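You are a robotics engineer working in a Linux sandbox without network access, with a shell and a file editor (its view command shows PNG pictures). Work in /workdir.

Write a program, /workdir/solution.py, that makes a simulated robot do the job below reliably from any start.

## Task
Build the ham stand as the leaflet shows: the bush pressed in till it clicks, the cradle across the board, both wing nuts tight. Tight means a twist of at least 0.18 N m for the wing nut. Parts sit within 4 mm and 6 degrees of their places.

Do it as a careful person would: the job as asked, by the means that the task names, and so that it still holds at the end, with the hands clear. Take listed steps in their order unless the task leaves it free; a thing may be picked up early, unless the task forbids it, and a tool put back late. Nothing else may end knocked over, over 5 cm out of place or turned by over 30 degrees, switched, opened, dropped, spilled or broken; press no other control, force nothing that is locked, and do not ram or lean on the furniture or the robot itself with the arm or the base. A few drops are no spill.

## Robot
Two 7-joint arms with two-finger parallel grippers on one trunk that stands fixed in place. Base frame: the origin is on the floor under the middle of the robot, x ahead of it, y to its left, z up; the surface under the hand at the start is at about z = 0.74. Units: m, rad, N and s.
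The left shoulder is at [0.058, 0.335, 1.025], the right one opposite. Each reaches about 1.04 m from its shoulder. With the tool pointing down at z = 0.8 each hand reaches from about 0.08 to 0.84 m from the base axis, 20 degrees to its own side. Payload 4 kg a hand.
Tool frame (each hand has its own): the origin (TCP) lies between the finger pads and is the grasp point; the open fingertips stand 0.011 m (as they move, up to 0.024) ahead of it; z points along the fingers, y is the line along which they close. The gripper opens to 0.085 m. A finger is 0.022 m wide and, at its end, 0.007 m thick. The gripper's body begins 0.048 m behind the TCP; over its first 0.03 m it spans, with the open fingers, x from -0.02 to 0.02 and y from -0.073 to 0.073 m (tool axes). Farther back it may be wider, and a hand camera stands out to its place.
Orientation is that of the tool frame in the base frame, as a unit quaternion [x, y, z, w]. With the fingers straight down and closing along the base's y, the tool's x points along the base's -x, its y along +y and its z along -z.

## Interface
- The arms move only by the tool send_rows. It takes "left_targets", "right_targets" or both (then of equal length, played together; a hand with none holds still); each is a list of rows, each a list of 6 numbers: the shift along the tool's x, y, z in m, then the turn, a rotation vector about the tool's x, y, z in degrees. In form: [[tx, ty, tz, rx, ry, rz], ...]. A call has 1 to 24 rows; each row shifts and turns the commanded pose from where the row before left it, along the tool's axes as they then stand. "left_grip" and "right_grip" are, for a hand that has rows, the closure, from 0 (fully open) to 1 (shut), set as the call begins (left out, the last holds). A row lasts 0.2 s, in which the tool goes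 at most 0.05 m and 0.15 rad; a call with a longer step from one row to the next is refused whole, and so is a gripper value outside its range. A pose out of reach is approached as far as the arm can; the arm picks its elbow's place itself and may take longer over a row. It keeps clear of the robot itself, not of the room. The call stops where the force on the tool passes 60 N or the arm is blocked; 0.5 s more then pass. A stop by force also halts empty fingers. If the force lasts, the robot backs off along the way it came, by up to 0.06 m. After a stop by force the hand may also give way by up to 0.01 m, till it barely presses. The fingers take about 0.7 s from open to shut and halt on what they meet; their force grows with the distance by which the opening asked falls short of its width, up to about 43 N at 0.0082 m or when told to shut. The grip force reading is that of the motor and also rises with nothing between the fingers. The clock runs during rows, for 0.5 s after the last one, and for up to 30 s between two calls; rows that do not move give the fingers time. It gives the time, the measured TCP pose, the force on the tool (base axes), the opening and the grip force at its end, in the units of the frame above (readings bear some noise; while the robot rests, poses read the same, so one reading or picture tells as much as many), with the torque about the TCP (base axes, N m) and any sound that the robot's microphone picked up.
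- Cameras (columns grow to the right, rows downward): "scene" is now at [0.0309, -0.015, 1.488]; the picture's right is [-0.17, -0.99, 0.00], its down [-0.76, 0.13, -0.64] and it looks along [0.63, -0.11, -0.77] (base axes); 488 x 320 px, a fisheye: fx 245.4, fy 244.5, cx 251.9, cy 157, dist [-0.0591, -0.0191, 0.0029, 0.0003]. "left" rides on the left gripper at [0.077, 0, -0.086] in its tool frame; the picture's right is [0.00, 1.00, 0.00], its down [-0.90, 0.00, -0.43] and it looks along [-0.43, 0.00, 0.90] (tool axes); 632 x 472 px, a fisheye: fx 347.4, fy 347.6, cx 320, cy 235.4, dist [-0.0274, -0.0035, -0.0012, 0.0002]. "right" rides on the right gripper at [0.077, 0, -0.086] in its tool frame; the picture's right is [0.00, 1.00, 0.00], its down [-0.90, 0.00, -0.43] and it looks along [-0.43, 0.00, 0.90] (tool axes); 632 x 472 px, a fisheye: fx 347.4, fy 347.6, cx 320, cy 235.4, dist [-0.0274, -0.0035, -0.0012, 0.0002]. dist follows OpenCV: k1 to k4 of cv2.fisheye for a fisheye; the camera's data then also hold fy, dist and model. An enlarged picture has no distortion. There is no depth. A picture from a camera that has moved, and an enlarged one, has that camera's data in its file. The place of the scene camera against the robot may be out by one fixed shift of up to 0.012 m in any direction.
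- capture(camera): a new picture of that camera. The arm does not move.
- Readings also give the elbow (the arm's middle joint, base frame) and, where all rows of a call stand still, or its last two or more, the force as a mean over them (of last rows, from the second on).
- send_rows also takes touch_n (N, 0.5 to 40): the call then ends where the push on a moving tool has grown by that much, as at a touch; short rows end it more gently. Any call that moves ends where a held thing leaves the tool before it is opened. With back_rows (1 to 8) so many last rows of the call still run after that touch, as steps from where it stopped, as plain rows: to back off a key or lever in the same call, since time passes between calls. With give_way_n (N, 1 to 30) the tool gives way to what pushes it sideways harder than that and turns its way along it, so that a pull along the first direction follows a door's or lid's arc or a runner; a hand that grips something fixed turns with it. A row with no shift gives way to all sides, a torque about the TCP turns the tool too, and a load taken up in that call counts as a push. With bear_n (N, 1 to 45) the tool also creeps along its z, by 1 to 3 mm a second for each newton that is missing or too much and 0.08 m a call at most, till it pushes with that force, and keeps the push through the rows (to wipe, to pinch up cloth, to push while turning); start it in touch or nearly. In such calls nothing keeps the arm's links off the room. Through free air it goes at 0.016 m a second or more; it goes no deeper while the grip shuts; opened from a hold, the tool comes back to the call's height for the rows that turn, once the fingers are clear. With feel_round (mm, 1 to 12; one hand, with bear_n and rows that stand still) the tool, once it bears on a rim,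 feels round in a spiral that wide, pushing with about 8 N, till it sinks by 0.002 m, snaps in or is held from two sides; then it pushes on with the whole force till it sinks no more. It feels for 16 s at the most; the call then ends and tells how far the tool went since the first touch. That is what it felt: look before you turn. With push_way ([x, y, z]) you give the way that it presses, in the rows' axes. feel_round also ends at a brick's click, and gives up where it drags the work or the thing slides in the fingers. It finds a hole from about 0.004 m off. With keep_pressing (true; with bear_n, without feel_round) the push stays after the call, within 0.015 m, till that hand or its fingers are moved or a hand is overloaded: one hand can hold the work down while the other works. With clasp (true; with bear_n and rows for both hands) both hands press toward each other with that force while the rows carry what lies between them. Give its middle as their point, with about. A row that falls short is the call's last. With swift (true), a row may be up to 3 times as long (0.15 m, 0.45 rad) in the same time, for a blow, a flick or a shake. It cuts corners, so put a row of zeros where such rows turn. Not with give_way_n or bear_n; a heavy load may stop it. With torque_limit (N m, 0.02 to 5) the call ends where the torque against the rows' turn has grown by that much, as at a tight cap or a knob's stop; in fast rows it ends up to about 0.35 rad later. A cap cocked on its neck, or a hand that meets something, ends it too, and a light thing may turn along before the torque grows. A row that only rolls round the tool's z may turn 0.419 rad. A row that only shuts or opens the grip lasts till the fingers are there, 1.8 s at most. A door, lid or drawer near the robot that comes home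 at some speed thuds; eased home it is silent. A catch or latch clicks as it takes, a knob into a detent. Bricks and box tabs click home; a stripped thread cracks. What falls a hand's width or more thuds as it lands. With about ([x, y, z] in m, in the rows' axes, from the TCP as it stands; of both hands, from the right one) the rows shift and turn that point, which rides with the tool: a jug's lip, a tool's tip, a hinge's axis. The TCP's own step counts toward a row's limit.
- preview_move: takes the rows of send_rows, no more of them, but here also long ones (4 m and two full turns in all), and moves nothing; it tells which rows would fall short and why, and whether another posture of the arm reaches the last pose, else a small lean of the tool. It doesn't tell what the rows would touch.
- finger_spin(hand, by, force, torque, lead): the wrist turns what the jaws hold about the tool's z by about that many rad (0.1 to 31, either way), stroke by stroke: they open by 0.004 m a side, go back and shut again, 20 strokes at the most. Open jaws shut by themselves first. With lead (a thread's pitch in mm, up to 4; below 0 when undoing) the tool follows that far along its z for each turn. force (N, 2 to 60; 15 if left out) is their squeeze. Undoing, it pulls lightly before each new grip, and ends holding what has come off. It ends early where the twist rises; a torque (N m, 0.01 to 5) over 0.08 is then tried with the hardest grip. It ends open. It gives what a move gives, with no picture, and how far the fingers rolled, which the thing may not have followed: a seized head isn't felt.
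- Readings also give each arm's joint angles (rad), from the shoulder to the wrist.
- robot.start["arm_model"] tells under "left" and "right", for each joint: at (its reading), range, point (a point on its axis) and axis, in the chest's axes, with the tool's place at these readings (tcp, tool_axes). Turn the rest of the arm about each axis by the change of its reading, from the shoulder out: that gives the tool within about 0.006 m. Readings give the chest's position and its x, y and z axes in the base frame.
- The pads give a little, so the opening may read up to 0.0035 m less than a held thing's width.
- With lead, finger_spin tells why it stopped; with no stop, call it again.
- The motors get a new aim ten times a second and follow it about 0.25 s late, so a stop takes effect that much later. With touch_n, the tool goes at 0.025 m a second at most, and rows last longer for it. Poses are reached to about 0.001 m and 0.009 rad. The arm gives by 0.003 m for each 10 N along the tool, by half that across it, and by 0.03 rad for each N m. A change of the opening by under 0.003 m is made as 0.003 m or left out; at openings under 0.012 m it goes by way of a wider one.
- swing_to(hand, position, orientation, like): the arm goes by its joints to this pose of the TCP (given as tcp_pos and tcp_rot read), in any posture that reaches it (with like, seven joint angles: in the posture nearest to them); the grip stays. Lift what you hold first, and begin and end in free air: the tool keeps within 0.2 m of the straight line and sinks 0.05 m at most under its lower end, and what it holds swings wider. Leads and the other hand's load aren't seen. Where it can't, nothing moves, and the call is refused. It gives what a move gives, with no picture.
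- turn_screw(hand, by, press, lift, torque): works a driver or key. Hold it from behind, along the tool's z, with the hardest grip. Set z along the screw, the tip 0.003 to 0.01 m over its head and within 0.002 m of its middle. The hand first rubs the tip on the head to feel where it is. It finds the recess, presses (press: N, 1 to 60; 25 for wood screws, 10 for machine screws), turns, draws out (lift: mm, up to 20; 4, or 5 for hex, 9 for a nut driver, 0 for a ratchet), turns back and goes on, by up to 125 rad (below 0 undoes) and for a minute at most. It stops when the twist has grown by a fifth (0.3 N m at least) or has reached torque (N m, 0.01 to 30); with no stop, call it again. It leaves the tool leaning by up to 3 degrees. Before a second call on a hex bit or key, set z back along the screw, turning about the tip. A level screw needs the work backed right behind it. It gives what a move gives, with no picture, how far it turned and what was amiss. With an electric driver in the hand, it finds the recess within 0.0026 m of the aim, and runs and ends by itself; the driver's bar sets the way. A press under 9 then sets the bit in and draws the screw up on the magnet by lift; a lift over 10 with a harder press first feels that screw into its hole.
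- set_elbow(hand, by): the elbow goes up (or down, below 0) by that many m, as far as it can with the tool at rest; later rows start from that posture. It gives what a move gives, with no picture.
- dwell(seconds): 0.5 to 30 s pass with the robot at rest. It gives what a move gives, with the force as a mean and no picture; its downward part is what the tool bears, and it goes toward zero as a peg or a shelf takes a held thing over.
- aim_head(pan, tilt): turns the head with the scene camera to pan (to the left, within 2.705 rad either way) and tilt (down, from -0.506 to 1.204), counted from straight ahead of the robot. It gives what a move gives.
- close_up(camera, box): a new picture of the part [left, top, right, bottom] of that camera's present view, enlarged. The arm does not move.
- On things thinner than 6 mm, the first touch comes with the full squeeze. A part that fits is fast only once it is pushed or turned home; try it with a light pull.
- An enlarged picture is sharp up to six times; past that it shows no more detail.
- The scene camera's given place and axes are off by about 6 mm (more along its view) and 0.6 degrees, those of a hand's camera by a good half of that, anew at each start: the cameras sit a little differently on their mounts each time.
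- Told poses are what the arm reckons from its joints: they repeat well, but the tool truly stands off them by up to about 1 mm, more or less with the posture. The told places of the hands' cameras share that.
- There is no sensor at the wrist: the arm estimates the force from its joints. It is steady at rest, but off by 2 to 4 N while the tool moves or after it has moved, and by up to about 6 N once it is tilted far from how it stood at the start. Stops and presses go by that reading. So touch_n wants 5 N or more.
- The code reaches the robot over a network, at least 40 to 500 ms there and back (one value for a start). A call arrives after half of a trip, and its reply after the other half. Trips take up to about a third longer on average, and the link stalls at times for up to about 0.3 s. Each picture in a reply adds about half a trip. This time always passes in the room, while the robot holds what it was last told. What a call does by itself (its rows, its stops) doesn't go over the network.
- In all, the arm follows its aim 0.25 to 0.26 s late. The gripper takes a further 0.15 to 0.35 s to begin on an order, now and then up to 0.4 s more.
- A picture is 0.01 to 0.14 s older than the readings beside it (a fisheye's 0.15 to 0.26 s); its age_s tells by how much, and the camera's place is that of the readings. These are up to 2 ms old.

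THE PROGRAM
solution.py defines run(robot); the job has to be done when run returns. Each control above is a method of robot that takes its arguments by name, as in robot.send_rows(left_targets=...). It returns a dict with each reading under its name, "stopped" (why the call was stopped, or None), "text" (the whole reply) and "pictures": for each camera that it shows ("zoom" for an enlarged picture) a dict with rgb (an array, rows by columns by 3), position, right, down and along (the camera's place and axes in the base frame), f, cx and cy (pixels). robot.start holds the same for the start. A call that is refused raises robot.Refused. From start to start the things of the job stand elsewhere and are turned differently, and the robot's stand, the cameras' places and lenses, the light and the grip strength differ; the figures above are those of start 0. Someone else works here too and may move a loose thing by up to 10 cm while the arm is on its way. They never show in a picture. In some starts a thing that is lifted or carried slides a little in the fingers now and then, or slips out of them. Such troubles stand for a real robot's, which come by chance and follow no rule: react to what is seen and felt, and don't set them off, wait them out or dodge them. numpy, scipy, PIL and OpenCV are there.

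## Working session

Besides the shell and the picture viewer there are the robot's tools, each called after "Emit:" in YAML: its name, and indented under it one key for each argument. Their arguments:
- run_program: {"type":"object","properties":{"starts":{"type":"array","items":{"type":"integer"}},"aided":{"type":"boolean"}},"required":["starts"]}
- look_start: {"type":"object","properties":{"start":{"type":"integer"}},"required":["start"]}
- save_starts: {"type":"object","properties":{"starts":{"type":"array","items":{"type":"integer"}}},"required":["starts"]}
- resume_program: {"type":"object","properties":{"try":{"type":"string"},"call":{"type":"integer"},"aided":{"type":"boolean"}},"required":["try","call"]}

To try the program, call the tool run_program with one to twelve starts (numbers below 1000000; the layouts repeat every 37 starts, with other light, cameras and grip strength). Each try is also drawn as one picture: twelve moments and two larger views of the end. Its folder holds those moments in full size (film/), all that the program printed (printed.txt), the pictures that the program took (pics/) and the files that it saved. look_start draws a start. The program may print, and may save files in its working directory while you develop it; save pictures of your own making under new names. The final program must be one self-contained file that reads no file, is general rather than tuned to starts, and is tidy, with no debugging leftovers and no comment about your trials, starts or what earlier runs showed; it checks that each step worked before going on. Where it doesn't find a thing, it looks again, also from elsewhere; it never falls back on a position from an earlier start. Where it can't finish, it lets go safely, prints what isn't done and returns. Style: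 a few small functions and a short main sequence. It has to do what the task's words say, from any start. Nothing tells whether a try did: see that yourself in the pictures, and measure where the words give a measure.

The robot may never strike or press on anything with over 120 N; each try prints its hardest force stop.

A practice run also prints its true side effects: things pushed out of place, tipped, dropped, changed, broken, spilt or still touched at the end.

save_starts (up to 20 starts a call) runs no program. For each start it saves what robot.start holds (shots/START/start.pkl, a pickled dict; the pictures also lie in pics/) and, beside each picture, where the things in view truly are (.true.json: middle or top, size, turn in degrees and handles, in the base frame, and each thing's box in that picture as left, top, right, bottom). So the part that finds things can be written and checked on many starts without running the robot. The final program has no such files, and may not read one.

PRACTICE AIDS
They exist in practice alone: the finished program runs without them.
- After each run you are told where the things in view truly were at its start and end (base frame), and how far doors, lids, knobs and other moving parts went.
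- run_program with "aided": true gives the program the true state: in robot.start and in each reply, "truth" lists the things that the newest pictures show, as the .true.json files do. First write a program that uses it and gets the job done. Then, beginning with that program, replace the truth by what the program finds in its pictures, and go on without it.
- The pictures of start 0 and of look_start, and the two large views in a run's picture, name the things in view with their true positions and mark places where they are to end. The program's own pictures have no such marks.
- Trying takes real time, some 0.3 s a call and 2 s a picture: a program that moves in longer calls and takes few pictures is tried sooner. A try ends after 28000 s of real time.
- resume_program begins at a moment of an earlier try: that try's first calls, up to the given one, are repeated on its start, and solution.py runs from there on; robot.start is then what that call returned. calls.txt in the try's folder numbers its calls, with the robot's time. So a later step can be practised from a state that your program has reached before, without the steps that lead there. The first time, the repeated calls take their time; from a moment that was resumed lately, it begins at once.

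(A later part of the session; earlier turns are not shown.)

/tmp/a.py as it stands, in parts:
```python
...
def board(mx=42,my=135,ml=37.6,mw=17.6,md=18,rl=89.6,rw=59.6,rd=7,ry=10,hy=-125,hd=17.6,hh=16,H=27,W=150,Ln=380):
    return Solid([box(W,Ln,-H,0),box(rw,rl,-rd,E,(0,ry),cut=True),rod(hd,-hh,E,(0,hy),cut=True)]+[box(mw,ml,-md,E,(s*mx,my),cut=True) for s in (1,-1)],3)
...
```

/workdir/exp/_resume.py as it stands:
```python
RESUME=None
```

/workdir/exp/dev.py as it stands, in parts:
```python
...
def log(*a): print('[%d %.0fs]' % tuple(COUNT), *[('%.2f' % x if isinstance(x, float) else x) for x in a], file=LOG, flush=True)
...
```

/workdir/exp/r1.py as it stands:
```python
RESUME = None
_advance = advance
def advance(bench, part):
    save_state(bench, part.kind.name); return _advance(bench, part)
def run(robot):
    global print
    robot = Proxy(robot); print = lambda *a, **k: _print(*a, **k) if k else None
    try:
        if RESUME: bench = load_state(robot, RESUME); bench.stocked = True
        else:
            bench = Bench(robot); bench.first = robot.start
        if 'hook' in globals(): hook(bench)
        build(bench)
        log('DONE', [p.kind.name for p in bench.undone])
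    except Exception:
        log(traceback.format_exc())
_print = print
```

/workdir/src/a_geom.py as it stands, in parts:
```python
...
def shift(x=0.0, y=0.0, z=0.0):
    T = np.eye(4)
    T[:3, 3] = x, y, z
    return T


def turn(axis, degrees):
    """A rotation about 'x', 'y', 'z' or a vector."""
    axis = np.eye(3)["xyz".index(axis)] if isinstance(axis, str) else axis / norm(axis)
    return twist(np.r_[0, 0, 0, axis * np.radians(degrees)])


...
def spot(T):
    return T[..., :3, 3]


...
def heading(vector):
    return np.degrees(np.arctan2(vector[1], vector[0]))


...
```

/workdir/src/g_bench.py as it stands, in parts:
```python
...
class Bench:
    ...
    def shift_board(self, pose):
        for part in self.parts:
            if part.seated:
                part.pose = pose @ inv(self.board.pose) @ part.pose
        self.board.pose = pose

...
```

```bash
cd /workdir; ls -d runs/0[6-8]* ; for d in runs/07[0-7]*; do echo $d $(ls $d | grep state_ | sed 's/state_//; s/.pkl//' | sort -n | tr '\n' ' '); done; grep -n "def save_state" -A28 tools/dbg.py 2>/dev/null || grep -rn "def save_state" tools exp | head; cat tools/b.sh
```

```text
runs/060_start27
runs/061_start29
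runs/061_start30
runs/061_start31
runs/062_start32
runs/062_start33
runs/062_start34
runs/064_start34
runs/065_start34
runs/066_start34
runs/067_start34
runs/068_start34
runs/069_start34
runs/070_start34
runs/071_start34
runs/072_start34
runs/073_start34
runs/074_start34
runs/075_start34
runs/076_start34
runs/077_start15
runs/077_start23
runs/077_start34
runs/078_start35
runs/078_start36
runs/078_start97
runs/079_start35
runs/080_start35
runs/081_start35
runs/082_start35
runs/083_start35
runs/070_start34
runs/071_start34
runs/072_start34
runs/073_start34
runs/074_start34
runs/075_start34
runs/076_start34
runs/077_start15 184 209 233 274 312 322 347 458 478 518 540 585 631 673 716 757 778 818 828 868 979 1002 1011 1057
runs/077_start23 110 145 182 190 227 274 299 340 366 473 495 550 591 628 650 690 730 735
runs/077_start34 114 150 185 194 203 240 281 305 338 392 430 545 570 596 639 682 720 742 782 808 816 857 982 1003 1011 1054 1194
exp/dev.py:41:def save_state(bench, tag):
#!/bin/bash
# b.sh extra...: sources + dev harness + extra
cd /workdir; cat src/[a-y]_*.py exp/dev.py "$@" > solution.py; python3 -m py_compile solution.py
```

```bash
cd /workdir && cat exp/dev.py; grep -n "STATE\|state" runs/077_start23/log.txt | head -30
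```

```text
# ================= development harness (never in the final program)
import pickle, os, time, traceback
np.set_printoptions(suppress=True, linewidth=160, precision=2)
LOG = open('log.txt', 'w'); COUNT = [0, 0.0]; NPIC = [0]
def log(*a): print('[%d %.0fs]' % tuple(COUNT), *[('%.2f' % x if isinstance(x, float) else x) for x in a], file=LOG, flush=True)
def six(T):
    u = untwist(T); return np.round(np.r_[u[:3] * 1000, np.degrees(u[3:])], 2)
def trace(tag, *a):
    if a and isinstance(a[0], list) and a[0] and isinstance(a[0][0], View):
        views, solid, T, match, guess = a[:5]
        NPIC[0] += 1; ims = []
        for v in views:
            im = v.rgb.copy(); e = Edges(v, solid, T)
            for p, g in zip(e.origin, e.found(T)):
                cv2.circle(im, (int(p[0] * 16), int(p[1] * 16)), 18, (0, 255, 0) if g > .6 else (255, 0, 0), -1, cv2.LINE_AA, 4)
            ims.append(cv2.resize(im, (632, 632)))
        cv2.imwrite('v%03d_%s.jpg' % (NPIC[0], tag), np.hstack(ims)[..., ::-1])
        names = {id(k.solid): k.name for k in globals().values() if isinstance(k, Kind)}
        pickle.dump(dict(tag=tag, kind=names.get(id(solid)), T=T, guess=guess, match=match, views=[dict(jpg=cv2.imencode('.png', v.rgb)[1], f=v.f, centre=v.centre, pose=v.pose,
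            blockers=[(names.get(id(s), 'body' if s is PALM else 'BODY' if s is BODY else round(2 * (s.high[1] * 1000 - 36))), P) for s, P in v.blockers]) for v in views]), open('v%03d.pkl' % NPIC[0], 'wb'))
        m = solid.middle
        log('v%03d' % NPIC[0], tag, names.get(id(solid)), 'match %.2f' % match, 'moved', (carry(T, m) - carry(guess, m)) * 1000, six(T @ inv(guess))[3:], 'at', np.round(spot(T) * 1000, 1), *a[5:])
    else:
        log(tag, *a)
class Proxy:
    def __init__(s, robot): s.r = robot; s.start = robot.start; s.Refused = robot.Refused
    def __getattr__(s, name):
        def call(**k):
            try: r = getattr(s.r, name)(**k)
            except s.r.Refused as e:
                log('REFUSED', name, str(e)[:300]); raise
            COUNT[0] += 1; COUNT[1] = r.get('clock', COUNT[1])
            snd = [l for l in r['text'].split('\n') if 'sound' in l.lower() or 'heard' in l.lower()]
            if snd: log('   SOUND', snd)
            if r.get('stopped') and 'as much as was asked' not in r['stopped']: log('   STOP', name, r['stopped'])
            return r
        return call
def save_state(bench, tag):
    hs = [dict(mount=h.mount, stand=h.stand, drift=h.drift, pose=h.pose, angles=h.angles, width=h.width, load=bench.parts.index(h.load) if h.load else None, in_hand=h.in_hand) for h in bench.hands]
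    pickle.dump(dict(start=bench.first, count=list(COUNT), hands=hs, things=[(t.pose, t.seated, t.fast) for t in bench.things]), open('state_%d.pkl' % COUNT[0], 'wb'))
    log('STATE', tag, rss(), 'cpu %.0f' % time.process_time())
def load_state(robot, path):
    st = pickle.load(open(path, 'rb')); now = robot.start; robot.start = st['start']
    bench = Bench(robot); bench.first = st['start']; COUNT[:] = st['count']
    now = robot.dwell(seconds=0.5)
    for h, s in zip(bench.hands, st['hands']):
        h.mount = s['mount']; h.stand = s.get('stand'); h.drift = s.get('drift', np.eye(4)); h.in_hand = s['in_hand']; h.load = None if s['load'] is None else bench.parts[s['load']]; h.note(now)
    for t, (p, f, *g) in zip(bench.things, st['things']): t.pose, t.seated, t.fast = p, f, g[0] if g else t.fast or f
    return bench
132:[110 210s] STATE dish ['738', '515'] cpu 75
147:[145 282s] STATE bush ['738', '565'] cpu 80
166:[182 361s] STATE bush ['738', '565'] cpu 87
172:[190 385s] STATE cradle ['738', '565'] cpu 87
189:[227 448s] STATE upright ['738', '566'] cpu 92
217:[274 544s] STATE upright ['738', '526'] cpu 103
232:[299 613s] STATE upright ['738', '568'] cpu 112
252:[340 701s] STATE brace ['738', '574'] cpu 121
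265:[366 774s] STATE brace ['738', '566'] cpu 127
317:[473 1026s] STATE saddle ['797', '604'] cpu 169
326:[495 1082s] STATE saddle ['797', '606'] cpu 175
358:[550 1197s] STATE sleeve ['797', '534'] cpu 180
378:[591 1291s] STATE sleeve ['797', '534'] cpu 186
395:[628 1360s] STATE bar ['797', '551'] cpu 191
402:[650 1410s] STATE bar ['797', '534'] cpu 194
425:[690 1484s] STATE wing nut ['797', '559'] cpu 199
446:[730 1574s] STATE wing nut ['797', '573'] cpu 206
453:[735 1595s] STATE wing nut ['797', '573'] cpu 217
456:[735 1595s] STATE wing nut ['797', '573'] cpu 221
459:[735 1595s] STATE wing nut ['797', '573'] cpu 225
462:[735 1595s] STATE wing nut ['797', '573'] cpu 229
465:[735 1595s] STATE wing nut ['797', '573'] cpu 232
468:[735 1595s] STATE wing nut ['797', '573'] cpu 236
471:[735 1595s] STATE wing nut ['797', '573'] cpu 240
474:[735 1595s] STATE wing nut ['797', '573'] cpu 244
477:[735 1595s] STATE wing nut ['797', '573'] cpu 248
480:[735 1595s] STATE wing nut ['797', '573'] cpu 252
483:[735 1595s] STATE wing nut ['797', '573'] cpu 255
```

```bash
cd /workdir && cat > exp/hb.py <<'E'
def hook(bench):
    c = spot(bench.board.pose).copy()
    log('true board', c * 1000, heading(bench.board.pose[:3, 0]))
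    bench.shift_board(shift(0.012, -0.025) @ shift(*c) @ turn('z', 4.5) @ shift(*-c) @ bench.board.pose)
    bench.parts = bench.parts[:6]
E
echo "RESUME='/workdir/runs/077_start23/state_340.pkl'" > exp/_resume.py; tools/b.sh exp/r1.py exp/hb.py exp/_resume.py
```

```text
(no output)
```

Emit:
resume_program:
  try: "077_start23"
  call: 340
  aided: true

```text
start 23: the program ran to its end; ended at 1073 s after 178 calls; force stops 0; side effects: none; picture: runs/084_start23/film.png
truly, at the start (base frame, m): ham stand board middle [0.625, 0.07, 0.753], turned -90.0 degrees; upright middle [0.557, 0.469, 0.752], turned -87.0 degrees; spacer sleeve middle [0.498, 0.318, 0.759], turned -87.0 degrees; upright middle [0.56, 0.383, 0.752], turned -87.0 degrees; spacer sleeve middle [0.628, 0.324, 0.759], turned -87.0 degrees; brace panel middle [0.564, -0.213, 0.758], turned 108.0 degrees; hoof saddle middle [0.684, -0.203, 0.757], turned -93.0 degrees; clamp bar middle [0.681, -0.271, 0.756], turned -93.0 degrees; hip cradle middle [0.677, -0.337, 0.783], turned -93.0 degrees; drip dish middle [0.558, -0.321, 0.754], turned -3.0 degrees; wing nut middle [0.502, -0.216, 0.751], turned -18.0 degrees; wing nut middle [0.478, -0.261, 0.754], turned -93.0 degrees; swivel bush middle [0.458, -0.341, 0.755], turned 121.0 degrees; green spares tray middle [0.596, -0.265, 0.751], turned -93.0 degrees; green parts tray middle [0.564, 0.405, 0.746], turned -87.0 degrees; ham stand leaflet middle [0.895, 0.2, 0.873], turned -77.0 degrees
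truly, at the end (base frame, m): ham stand board middle [0.625, 0.07, 0.753], turned -90.0 degrees; upright middle [0.667, 0.204, 0.867], turned -90.0 degrees; spacer sleeve middle [0.498, 0.319, 0.759], turned -87.0 degrees; upright middle [0.583, 0.205, 0.867], turned 89.0 degrees; spacer sleeve middle [0.628, 0.324, 0.759], turned -87.0 degrees; brace panel middle [0.625, 0.204, 0.876], turned 90.0 degrees; hoof saddle middle [0.684, -0.204, 0.757], turned -93.0 degrees; clamp bar middle [0.681, -0.272, 0.756], turned -93.0 degrees; hip cradle middle [0.625, -0.055, 0.797], turned -90.0 degrees; drip dish middle [0.626, 0.079, 0.771], turned 90.0 degrees; wing nut middle [0.5, -0.215, 0.751], turned -18.0 degrees; wing nut middle [0.478, -0.261, 0.754], turned -93.0 degrees; swivel bush middle [0.625, -0.055, 0.765], turned -87.0 degrees; green parts tray middle [0.564, 0.406, 0.746], turned -87.0 degrees; green spares tray middle [0.596, -0.266, 0.751], turned -93.0 degrees
```

```bash
cd /workdir; cut -c1-200 runs/084_start23/log.txt | grep -v "worth\|poise" | head -150
```

```text
[341 701s] true board [624.56  70.96 767.  ] -0.49
[342 704s] STATE brace ['237', '138'] cpu 2
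[342 704s] plan brace right 79 669 False 13.38 15.00 75.00
[343 712s] swing right [ 1.15  1.24  0.15  2.22 -0.53 -1.59 -0.29] [ 0.82  1.17 -0.14  1.88 -1.03 -1.66  0.41]
[344 716s] swing right [ 0.83  1.18 -0.13  1.87 -1.03 -1.65  0.41] [ 0.5   1.1  -0.43  1.53 -1.52 -1.72  1.11]
[345 719s] swing right [ 0.51  1.11 -0.42  1.51 -1.53 -1.71  1.11] [ 0.18  1.04 -0.73  1.18 -2.02 -1.78  1.81]
[346 722s] swing right [ 0.19  1.04 -0.71  1.17 -2.02 -1.77  1.82] [-0.16  0.96 -1.04  0.85 -2.51 -1.85  2.51]
[354 734s] v001 measure brace match 0.94 moved [-1.55 -1.05  1.04] [-0.01 -0.01 -0.12] at [ 534.  -214.   758.5]
[357 742s] gripped 78.80 79 [ 1.09 -0.2   0.21 -0.18 -0.06  0.17] [1.1 1.5 1.3]
[358 743s] swing right [-0.22  1.18 -0.99  1.18 -2.37 -1.43  2.39] [ 0.04  0.66 -0.5   1.56 -1.93 -1.22  2.19]
[359 746s] swing right [ 0.04  0.66 -0.49  1.56 -1.94 -1.21  2.2 ] [ 0.3   0.15  0.    1.94 -1.5  -1.    2.  ]
[360 749s] swing right [ 0.3   0.15 -0.    1.94 -1.5  -1.    2.  ] [ 0.16  0.13 -0.    1.96 -0.75 -0.86  1.5 ]
[361 752s] swing right [ 0.19  0.13  0.04  1.96 -0.75 -0.85  1.5 ] [ 0.04  0.12  0.02  1.97  0.   -0.72  1.  ]
[362 755s] swing right [ 0.03  0.12  0.02  1.97 -0.   -0.71  1.  ] [-0.11  0.11  0.01  1.99  0.75 -0.58  0.5 ]
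[363 759s] swing right [-0.14  0.11 -0.02  1.99  0.75 -0.59  0.5 ] [-0.26  0.09  0.    2.01  1.5  -0.45  0.  ]
[364 762s] swing right [-0.25  0.1   0.01  2.    1.52 -0.46 -0.02] [-0.06  0.52  0.01  1.96  1.51 -0.87 -0.15]
[365 764s] swing right [-0.08  0.53 -0.02  1.96  1.51 -0.86 -0.15] [ 0.14  0.95  0.    1.91  1.51 -1.28 -0.29]
[369 772s] v002 load brace match 0.97 moved [ 0.02  0.03 -0.28] [ 0.18 -0.1   0.11] at [487.   29.2 774.4]
[373 780s] STATE brace ['268', '218'] cpu 9
[373 780s] plan brace left 12 293 True 1.51 0.06 0.00
[374 782s] swing right [ 0.04  1.1   0.02  1.88  1.58 -1.31 -0.17] [ 0.27  0.93  0.57  1.78  1.91 -1.42 -0.85]
[375 785s] swing right [ 0.24  0.9   0.52  1.8   1.93 -1.38 -0.86] [ 0.48  0.74  1.1   1.68  2.25 -1.5  -1.53]
[376 788s] swing right [ 0.48  0.7   1.07  1.71  2.28 -1.47 -1.55] [ 0.72  0.58  1.67  1.57  2.56 -1.63 -2.21]
[378 792s] swing left [-0.09  0.15  0.22  1.57 -0.03  1.42  0.84] [ 0.26  0.41  0.11  1.54 -0.02  1.18  0.12]
[379 796s] swing left [ 0.28  0.42  0.13  1.54 -0.02  1.19  0.12] [ 0.61  0.68  0.    1.51 -0.    0.95 -0.61]
[386 806s] v003 measure brace match 0.95 moved [-2.41  1.7   2.24] [0.05 0.03 0.19] at [484.3  32.2 741.1]
[389 813s] gripped 12.00 12 [ 0.09 -0.17 -0.39  0.11 -0.    0.18] [-0.3 -1.7  0.5]
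[391 817s] swing left [ 0.61  0.51  0.01  1.02 -0.01  1.61 -0.6 ] [ 0.26  0.72  0.    0.64 -0.    1.78 -0.33]
[395 823s] v004 load brace match 0.96 moved [ 0.25 -0.05  1.28] [-0.1   0.09  0.16] at [627.  180.2 996. ]
[395 823s] vantage right 3.71 [ 0.   -0.2   0.14] [-0.    0.37  0.93]
[395 823s] swing right [ 0.78  0.57  1.75  1.6   2.58 -1.64 -2.19] [ 0.6   0.74  1.15  1.47  2.04 -1.59 -1.58]
[396 828s] swing right [ 0.59  0.72  1.11  1.48  2.07 -1.57 -1.6 ] [ 0.42  0.92  0.55  1.34  1.5  -1.55 -0.98]
[403 838s] v005 load brace match 0.99 moved [ 2.04 -2.05 -0.92] [ 0.08 -0.14  0.09] at [629.2 178.2 995.1]
[403 838s] v006 bearer upright match 0.43 moved [-1.55 -0.98 -1.18] [ 0.66  0.14 -0.18] at [667.6 184.3 751.8]
[403 838s] TROUBLE once: the upright is not where it was
[403 838s] vantage right 3.45 [ 0.   -0.2   0.14] [-0.    0.37  0.93]
[410 849s] v007 load brace match 0.98 moved [ 2.09 -1.94 -0.9 ] [-0.   -0.03  0.04] at [629.3 178.3 995.1]
[410 849s] v008 bearer upright match 0.44 moved [-1.64 -1.18  0.89] [-0.06  0.09 -0.15] at [667.6 182.6 753.9]
[410 849s] TROUBLE the upright is not where it was
[413 854s] v009 load brace match 0.98 moved [ 0.06 -0.13  0.3 ] [-0.11  0.21 -0.06] at [627.2 180.1 996.3]
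[413 854s] swing right [ 0.48  0.78  0.54  1.6   1.54 -1.51 -0.87] [ 0.6   0.68  1.11  1.58  2.05 -1.57 -0.49]
[414 859s] swing right [ 0.6   0.63  1.06  1.61  2.09 -1.52 -0.51] [ 0.72  0.58  1.67  1.57  2.56 -1.63 -0.11]
[416 863s] swing left [ 0.26  0.73  0.02  0.55 -0.01  1.85 -0.33] [ 0.44  0.7   0.01  1.02 -0.    1.42 -0.47]
[417 865s] swing left [ 0.43  0.7   0.    1.02  0.    1.43 -0.47] [ 0.62  0.66  0.    1.49  0.    1.   -0.61]
[422 877s] swing left [ 0.6   0.64 -0.02  1.47  0.02  1.03 -0.62] [ 0.17  0.4  -0.01  1.52  0.01  1.22 -0.96]
[423 880s] swing left [ 0.17  0.39 -0.    1.52  0.01  1.22 -0.96] [-0.27  0.15  0.    1.57  0.    1.42 -1.3 ]
[427 884s] v010 big board match 0.68 moved [0. 0. 0.] [-0. -0.  0.] at [626.2  72.7 759.8]
[427 884s] spotted -4.34 [-16.05  26.13  -0.  ]
[427 884s] vantage left 0.55 [ 0.  -0.   0.3] [0.63 0.75 0.22]
[428 888s] swing left [-0.26  0.15  0.02  1.57 -0.01  1.42 -1.29] [ 0.19  0.44  0.01  1.26  0.11  1.43 -1.41]
[429 891s] swing left [ 0.2   0.45  0.02  1.26  0.11  1.44 -1.41] [ 0.64  0.74  0.    0.95  0.23  1.44 -1.54]
[433 897s] v011 flat board match 0.74 moved [ 2.62 -3.77 -0.  ] [ 0.   -0.    0.44] at [623.1  68.3 767. ]
[433 897s] swing left [ 0.64  0.76  0.01  1.02  0.23  1.36 -1.55] [ 0.19  0.45  0.01  1.29  0.11  1.39 -1.95]
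[434 901s] swing left [ 0.17  0.45 -0.01  1.29  0.12  1.39 -1.95] [-0.27  0.15  0.    1.57  0.    1.42 -2.35]
[435 903s] vantage right 6.29 [-0.08 -0.21  0.09] [-0.2  -0.55 -0.81]
[435 903s] swing right [ 0.78  0.53  1.7   1.6   2.61 -1.62 -0.13] [ 0.77  0.6   1.35  1.55  2.27 -1.42  0.5 ]
[436 907s] swing right [ 0.77  0.58  1.33  1.55  2.29 -1.41  0.49] [ 0.76  0.65  0.99  1.5   1.94 -1.22  1.13]
[437 910s] swing right [ 0.74  0.63  0.94  1.5   1.99 -1.18  1.1 ] [ 0.76  0.72  0.65  1.46  1.6  -1.02  1.76]
[444 920s] v012 measure upright match 0.78 moved [ 2.93 -1.58 -0.12] [-0.09  0.06 -0.2 ] at [668.1 202.  752.9]
[444 920s] v013 measure upright match 0.70 moved [ 2.97 -1.84  0.31] [ 0.01  0.02 -0.41] at [668.1 201.7 753.3]
[444 920s] v014 board board match 0.75 moved [ 2.81 -1.57  1.41] [-0.    0.   -0.21] at [625.9  66.8 768.4]
[444 920s] swing right [ 0.63  0.79  0.63  1.26  1.66 -1.1   1.66] [ 0.68  0.68  1.15  1.42  2.11 -1.36  1.82]
[445 927s] swing right [ 0.68  0.64  1.1   1.44  2.16 -1.32  1.8 ] [ 0.72  0.58  1.67  1.57  2.56 -1.63  1.98]
[446 930s] vantage right 4.88 [ 0.07 -0.18  0.14] [ 0.25 -0.7  -0.67]
[446 930s] swing right [ 0.79  0.51  1.68  1.6   2.63 -1.59  1.93] [ 0.65  0.67  1.14  1.55  2.33 -1.52  2.16]
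[447 933s] swing right [ 0.64  0.66  1.11  1.55  2.35 -1.51  2.15] [ 0.5   0.84  0.59  1.5   2.02 -1.45  2.38]
[454 943s] v015 measure brace match 0.95 moved [ 2.35 -1.43 -1.4 ] [-0.15  0.07 -0.63] at [489.   28.6 741.1]
[454 943s] swing right [ 0.44  0.91  0.52  1.25  2.05 -1.5   2.22] [ 0.58  0.74  1.09  1.41  2.31 -1.56  2.1 ]
[455 946s] swing right [ 0.57  0.7   1.04  1.43  2.36 -1.53  2.06] [ 0.72  0.58  1.67  1.57  2.56 -1.63  1.98]
[456 949s] STATE brace ['422', '365'] cpu 25
[456 949s] plan brace left 12 282 True 4.85 0.04 0.00
[457 952s] swing left [-0.25  0.15  0.02  1.57 -0.    1.42 -2.34] [ 0.04  0.31  0.02  1.52 -0.    1.31 -1.76]
[458 955s] recheck left [ 0.04  0.31  0.03  1.52 -0.01  1.31 -1.75] [ 0.61  0.63  0.    1.44 -0.    1.08 -0.6 ]
[458 955s] swing left [ 0.04  0.31  0.03  1.52 -0.01  1.31 -1.75] [ 0.33  0.46  0.02  1.46 -0.01  1.22 -1.17]
[459 958s] swing left [ 0.33  0.46  0.02  1.45 -0.01  1.23 -1.17] [ 0.61  0.6   0.    1.41 -0.    1.13 -0.6 ]
[467 969s] v016 measure brace match 0.94 moved [-2.72  1.62 -0.09] [0.05 0.02 0.27] at [486.2  30.3 741. ]
[470 976s] gripped 12.00 12 [-0.02  0.88  0.69 -0.01 -0.34 -0.13] [-0.3 -1.8  0.5]
[472 980s] swing left [ 0.61  0.52  0.    1.08 -0.    1.55 -0.6 ] [ 0.22  0.7   0.    0.69 -0.    1.75 -0.22]
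[476 986s] v017 load brace match 0.97 moved [ 0.34 -0.03  0.29] [0.08 0.17 0.05] at [626.4 201.2 994.9]
[476 986s] vantage right 4.37 [ 0.   -0.2   0.14] [-0.    0.37  0.93]
[476 986s] swing right [ 0.79  0.51  1.68  1.6   2.63 -1.6   1.94] [ 0.71  0.61  1.39  1.53  2.35 -1.58  1.2 ]
[477 991s] swing right [ 0.7   0.58  1.34  1.53  2.38 -1.55  1.17] [ 0.62  0.69  1.08  1.46  2.08 -1.54  0.45]
[478 995s] swing right [ 0.63  0.7   1.11  1.47  2.06 -1.56  0.46] [ 0.54  0.81  0.83  1.4   1.77 -1.54 -0.27]
[479 998s] swing right [ 0.53  0.79  0.79  1.4   1.81 -1.51 -0.28] [ 0.45  0.93  0.55  1.33  1.48 -1.52 -1.  ]
[486 1008s] v018 load brace match 0.98 moved [ 2.11 -1.64  0.01] [ 0.24 -0.16  0.09] at [628.6 199.6 994.9]
[486 1008s] v019 bearer upright match 0.87 moved [-5.22  3.64  0.02] [ 0.35 -0.09  0.23] at [666.4 204.6 752.9]
[486 1008s] v020 bearer upright match 0.87 moved [-1.51  3.48  0.53] [0.13 0.47 0.34] at [582.7 205.9 752.9]
[486 1008s] span 73.68 [[-2.04  1.99  1.89]
 [-1.72  2.75  1.88]]
[490 1020s] peck [0. 0. 0.] [-0.16 -0.52 53.3   0.14 -0.01  0.14] [ 0.6 -1.3 -0.9] None
[491 1023s] slide [ 0.13 -0.02  4.7   0.14 -0.01  0.14] [-0.6 -0.8 -0.5] None
[492 1025s] down [-0.1  -0.02 -0.7   0.14  0.1   0.14] [-0.3  0.1  3. ] None
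[500 1035s] v021 seated brace match 0.97 moved [ 0.28 -2.32  2.2 ] [ 1.81 -0.21 -0.03] at [624.7 202.7 851.1]
[500 1035s] vantage right 5.57 [ 0.   -0.21  0.21] [-0.    0.53  0.85]
[501 1039s] swing left [ 0.21  0.68 -0.01  0.93 -0.    1.54 -0.21] [-0.27  0.15  0.    1.57  0.    1.42  0.27]
[509 1052s] v022 measure dish match 0.86 moved [ 1.03 -1.81  0.49] [-1.1  -1.12 -0.35] at [627.7  75.9 763.8]
[509 1052s] v023 board board match 0.94 moved [0.49 0.6  1.79] [-0.   -0.01 -0.02] at [626.4  67.4 768.8]
[509 1052s] vantage right 7.17 [-0.07 -0.18  0.14] [0.13 0.35 0.93]
[516 1065s] v024 measure cradle match 0.92 moved [ 0.96 -1.41 -0.21] [ 0.08  0.04 -0.26] at [625.7 -57.7 761.6]
[516 1065s] v025 bearer bush match 0.96 moved [ 1.17 -0.94  0.17] [ 0.3  -0.35 -0.02] at [625.7 -57.8 754.7]
[516 1065s] span 0.00 [[-0.62 -0.23  1.69]]
[516 1065s] swing right [ 0.12  1.06  0.59  2.1   1.43 -1.68 -0.14] [ 0.42  0.82  1.13  1.83  2.   -1.65  0.39]
[517 1070s] swing right [ 0.39  0.76  1.06  1.85  2.04 -1.59  0.37] [ 0.72  0.58  1.67  1.57  2.56 -1.63  0.93]
[518 1073s] DONE []
```

```bash
cd /workdir && cp -r src src_bak85 && python3 tools/final.py && cp solution.py final_085.py && grep -c "trace" solution.py; wc -l solution.py; python3 -m pyflakes solution.py 2>/dev/null | head; awk 'length > 130' solution.py | head
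```

```text
2060 lines; too long: []
0
2059 solution.py
```

Emit:
run_program:
  starts: [111,115,119]

```text
start 111: the program ran to its end; ended at 2062 s after 1031 calls; force stops 0; side effects: none; picture: runs/085_start111/film.png
truly, at the start (base frame, m): ham stand board middle [0.725, 0.07, 0.753], turned -90.0 degrees; upright middle [0.671, 0.483, 0.752], turned -94.0 degrees; spacer sleeve middle [0.596, 0.34, 0.759], turned -94.0 degrees; upright middle [0.665, 0.397, 0.752], turned -94.0 degrees; spacer sleeve middle [0.726, 0.331, 0.759], turned -94.0 degrees; brace panel middle [0.645, -0.214, 0.758], turned 112.0 degrees; hoof saddle middle [0.764, -0.195, 0.757], turned -88.0 degrees; clamp bar middle [0.766, -0.263, 0.756], turned -88.0 degrees; hip cradle middle [0.768, -0.329, 0.783], turned -88.0 degrees; drip dish middle [0.648, -0.322, 0.754], turned 2.0 degrees; wing nut middle [0.569, -0.207, 0.751], turned -165.0 degrees; wing nut middle [0.56, -0.279, 0.751], turned -5.0 degrees; swivel bush middle [0.567, -0.366, 0.755], turned 13.0 degrees; green spares tray middle [0.681, -0.263, 0.751], turned -88.0 degrees
truly, at the end (base frame, m): ham stand board middle [0.725, 0.07, 0.753], turned -90.0 degrees; upright middle [0.767, 0.205, 0.867], turned -91.0 degrees; spacer sleeve middle [0.681, 0.204, 0.948], turned 90.0 degrees; upright middle [0.683, 0.204, 0.867], turned 89.0 degrees; brace panel middle [0.725, 0.205, 0.876], turned 90.0 degrees; hoof saddle middle [0.725, 0.204, 0.92], turned -89.0 degrees; clamp bar middle [0.725, 0.204, 0.967], turned -90.0 degrees; hip cradle middle [0.725, -0.055, 0.797], turned -89.0 degrees; drip dish middle [0.725, 0.08, 0.771], turned 90.0 degrees; wing nut middle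 [0.681, 0.204, 0.981], turned 113.0 degrees; wing nut middle [0.77, 0.205, 0.981], turned 102.0 degrees; swivel bush middle [0.725, -0.055, 0.765], turned -77.0 degrees; green parts tray middle [0.672, 0.419, 0.746], turned -94.0 degrees
The ham stand is built.

start 115: the program ran to its end; ended at 2200 s after 1072 calls; force stops 0; side effects: none; picture: runs/085_start115/film.png
truly, at the start (base frame, m): ham stand board middle [0.625, 0.07, 0.753], turned -90.0 degrees; upright middle [0.554, 0.475, 0.752], turned -88.0 degrees; spacer sleeve middle [0.493, 0.325, 0.759], turned -88.0 degrees; upright middle [0.556, 0.389, 0.752], turned -88.0 degrees; spacer sleeve middle [0.623, 0.329, 0.759], turned -88.0 degrees; brace panel middle [0.541, -0.229, 0.758], turned 117.0 degrees; hoof saddle middle [0.66, -0.207, 0.757], turned -87.0 degrees; clamp bar middle [0.663, -0.275, 0.756], turned -87.0 degrees; hip cradle middle [0.667, -0.341, 0.783], turned -87.0 degrees; drip dish middle [0.546, -0.337, 0.754], turned 3.0 degrees; wing nut middle [0.462, -0.199, 0.751], turned -60.0 degrees; wing nut middle [0.464, -0.302, 0.751], turned 170.0 degrees; swivel bush middle [0.464, -0.354, 0.755], turned -87.0 degrees; green spares tray middle [0.578, -0.278, 0.751], turned -87.0 degrees
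truly, at the end (base frame, m): ham stand board middle [0.625, 0.07, 0.753], turned -90.0 degrees; upright middle [0.667, 0.205, 0.867], turned -91.0 degrees; spacer sleeve middle [0.581, 0.204, 0.948], turned -87.0 degrees; upright middle [0.584, 0.205, 0.867], turned 89.0 degrees; spacer sleeve middle [0.67, 0.206, 0.948], turned 13.0 degrees; brace panel middle [0.625, 0.205, 0.876], turned 90.0 degrees; hoof saddle middle [0.625, 0.204, 0.92], turned -89.0 degrees; clamp bar middle [0.625, 0.204, 0.967], turned -89.0 degrees; hip cradle middle [0.625, -0.055, 0.797], turned -90.0 degrees; drip dish middle [0.626, 0.079, 0.771], turned 90.0 degrees; wing nut middle [0.67, 0.205, 0.981], turned 106.0 degrees; wing nut middle [0.581, 0.205, 0.981], turned -26.0 degrees; swivel bush middle [0.625, -0.055, 0.765], turned -92.0 degrees; green parts tray middle [0.561, 0.411, 0.746], turned -88.0 degrees; green spares tray middle [0.578, -0.278, 0.751], turned -87.0 degrees
The ham stand is built.

start 119: the program ran to its end; ended at 2578 s after 1118 calls; force stops 0; side effects: none; picture: runs/085_start119/film.png
truly, at the start (base frame, m): ham stand board middle [0.575, 0.17, 0.753], turned -90.0 degrees; upright middle [0.502, 0.565, 0.752], turned -85.0 degrees; spacer sleeve middle [0.45, 0.412, 0.759], turned -85.0 degrees; upright middle [0.509, 0.479, 0.752], turned -85.0 degrees; spacer sleeve middle [0.58, 0.423, 0.759], turned -85.0 degrees; brace panel middle [0.49, -0.115, 0.758], turned -18.0 degrees; hoof saddle middle [0.61, -0.099, 0.757], turned -90.0 degrees; clamp bar middle [0.61, -0.167, 0.756], turned -90.0 degrees; hip cradle middle [0.795, -0.229, 0.778], turned 34.0 degrees; drip dish middle [0.49, -0.223, 0.754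], turned 0.0 degrees; wing nut middle [0.399, -0.078, 0.751], turned 54.0 degrees; wing nut middle [0.382, -0.175, 0.751], turned 85.0 degrees; swivel bush middle [0.407, -0.235, 0.755], turned -90.0 degrees; green spares tray middle [0.525, -0.165, 0.751], turned -90.0 degrees; green parts tray middle [0.513, 0.501, 0.746], turned -85.0 degrees; ham stand leaflet middle [0.853, 0.265, 0.873], turned -94.0 degrees
truly, at the end (base frame, m): ham stand board middle [0.575, 0.17, 0.753], turned -90.0 degrees; upright middle [0.502, 0.565, 0.752], turned -85.0 degrees; spacer sleeve middle [0.45, 0.412, 0.759], turned -85.0 degrees; upright middle [0.509, 0.479, 0.752], turned -85.0 degrees; spacer sleeve middle [0.58, 0.423, 0.759], turned -85.0 degrees; brace panel middle [0.49, -0.115, 0.758], turned -18.0 degrees; hoof saddle middle [0.61, -0.099, 0.757], turned -90.0 degrees; clamp bar middle [0.61, -0.167, 0.756], turned -90.0 degrees; hip cradle middle [0.795, -0.229, 0.778], turned 34.0 degrees; drip dish middle [0.49, -0.223, 0.754], turned 0.0 degrees; wing nut middle [0.399, -0.078, 0.751], turned 54.0 degrees; wing nut middle [0.382, -0.175, 0.751], turned 85.0 degrees; swivel bush middle [0.407, -0.235, 0.755], turned -90.0 degrees; green parts tray middle [0.513, 0.501, 0.746], turned -85.0 degrees; green spares tray middle [0.525, -0.165, 0.751], turned -90.0 degrees
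Setback: the fingers missed the dish.
Setback: no hand gets at the dish.
Setback: no hand gets at the dish.
Setback: no hand gets at the dish.
Setback: no hand gets at the dish.
Setback: no hand gets at the dish.
Setback: no hand gets at the dish.
Setback: no hand gets at the dish.
Setback: no hand gets at the dish.
Setback: no hand gets at the dish.
Setback: no hand gets at the dish.
Setback: no hand gets at the dish.
Setback: no hand gets at the dish.
Setback: the dish is not where it was.
Setback: no hand gets at the dish.
Not done: dish, bush, cradle, upright, upright, brace, saddle, sleeve, sleeve, bar, wing nut, wing nut.
```

```bash
cd /workdir; ls runs/085_start119 | head; ls runs/085_start119/pics | wc -l; sed -n 1,200p runs/085_start119/calls.txt | cut -c1-220 | awk 'NR>85 && NR<175'; cat tools/pics.py
```

```text
calls.txt
film
film.png
pics
printed.txt
solution.py
762
86 166.1 s close_up
87 173.5 s send_rows
88 174.8 s dwell
89 175.0 s close_up
90 185.6 s dwell
91 185.8 s close_up
92 194.6 s dwell
93 194.8 s close_up
94 202.4 s send_rows
95 203.7 s dwell
96 203.9 s close_up
97 217.4 s dwell
98 217.6 s close_up
99 220.9 s send_rows
100 222.1 s dwell
101 222.3 s close_up
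102 225.6 s send_rows
103 226.8 s dwell
104 227.0 s close_up
105 233.1 s dwell
106 233.4 s close_up
107 235.3 s send_rows
108 236.5 s dwell
109 236.7 s close_up
110 239.4 s dwell
111 239.7 s close_up
112 242.1 s send_rows
113 243.3 s dwell
114 243.5 s close_up
115 247.8 s dwell
116 248.0 s close_up
117 252.3 s send_rows
118 253.6 s dwell
119 253.8 s close_up
120 259.6 s swing_to
121 262.0 s swing_to
122 263.2 s dwell
123 263.4 s close_up
124 267.4 s swing_to
125 269.5 s swing_to
126 270.7 s dwell
127 270.9 s close_up
128 274.7 s send_rows
129 275.9 s dwell
130 276.2 s close_up
131 281.0 s swing_to
132 283.6 s swing_to
133 284.8 s dwell
134 285.0 s close_up
135 288.8 s send_rows
136 290.1 s dwell
137 290.3 s close_up
138 292.6 s dwell
139 292.8 s close_up
140 297.3 s swing_to
141 299.7 s swing_to
142 300.9 s dwell
143 301.1 s close_up
144 305.5 s swing_to
145 308.1 s swing_to
146 310.8 s swing_to
147 312.0 s dwell
148 312.2 s close_up
149 314.4 s dwell
150 314.6 s close_up
151 317.2 s dwell
152 317.4 s close_up
153 320.0 s send_rows
154 321.2 s dwell
155 321.4 s close_up
156 324.9 s dwell
157 325.1 s close_up
158 328.8 s send_rows
159 331.7 s send_rows
160 332.9 s dwell
161 333.2 s close_up
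162 338.5 s swing_to
163 341.1 s swing_to
164 343.5 s swing_to
165 344.7 s dwell
166 344.9 s close_up
167 349.4 s swing_to
168 351.5 s swing_to
169 352.7 s dwell
170 353.0 s close_up
171 355.2 s dwell
172 355.4 s close_up
173 360.8 s send_rows
174 365.2 s send_rows
"""dev: contact sheet of a run's zoom pictures. pics.py RUN FROM TO [cols] [size]"""
import sys,glob,cv2,numpy as np,os
d=sorted(glob.glob('/workdir/runs/%s*'%sys.argv[1]))[-1]; a,b=int(sys.argv[2]),int(sys.argv[3]); cols=int(sys.argv[4]) if len(sys.argv)>4 else 7; S=int(sys.argv[5]) if len(sys.argv)>5 else 220
fs=[f for f in sorted(glob.glob(d+'/pics/*_zoom.png'),key=lambda f:int(os.path.basename(f).split('_')[0])) if a<=int(os.path.basename(f).split('_')[0])<=b]
M=np.zeros((S*((len(fs)+cols-1)//cols),S*cols,3),np.uint8)
for k,f in enumerate(fs):
    i=cv2.resize(cv2.imread(f),(S,S),interpolation=cv2.INTER_AREA); cv2.putText(i,os.path.basename(f).split('_')[0],(3,16),0,0.55,(0,255,255),2)
    M[k//cols*S:k//cols*S+S,k%cols*S:k%cols*S+S]=i
cv2.imwrite('/workdir/view/a.png',M)
```

View /workdir/runs/085_start119/film.png

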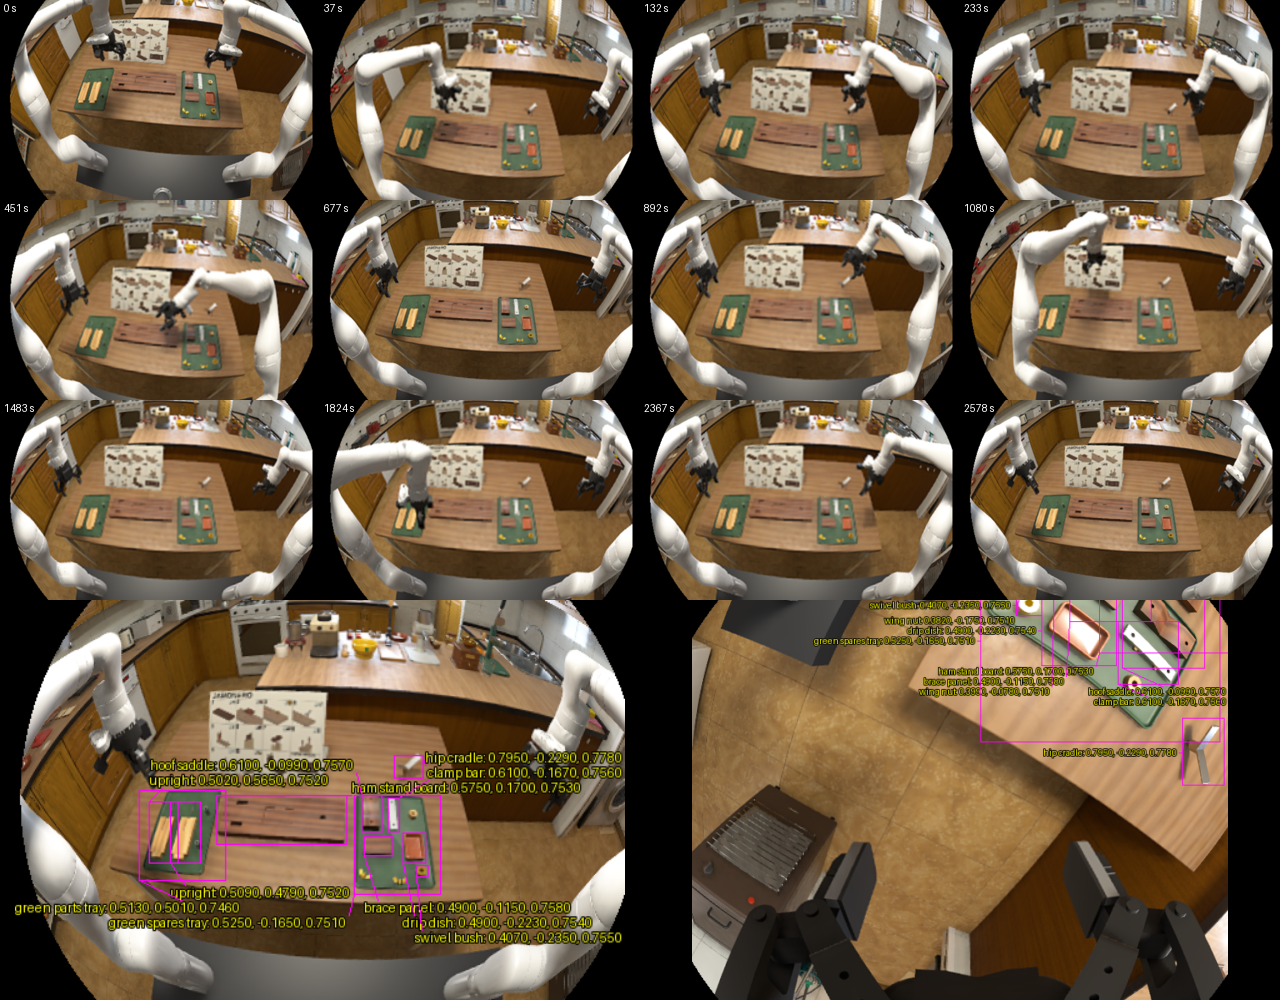

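```bash
cd /workdir && python3 tools/pics.py 085_start119 20 260 9 170; ls runs/085_start119/pics | head -20; cat runs/085_start119/printed.txt | head -3
```

```text
000_left.json
000_left.png
000_right.json
000_right.png
000_scene.json
000_scene.png
005_zoom.json
005_zoom.png
008_zoom.json
008_zoom.png
015_zoom.json
015_zoom.png
018_zoom.json
018_zoom.png
020_scene.json
020_scene.png
021_zoom.json
021_zoom.png
023_scene.json
023_scene.png
Setback: the fingers missed the dish.
Setback: no hand gets at the dish.
Setback: no hand gets at the dish.
```

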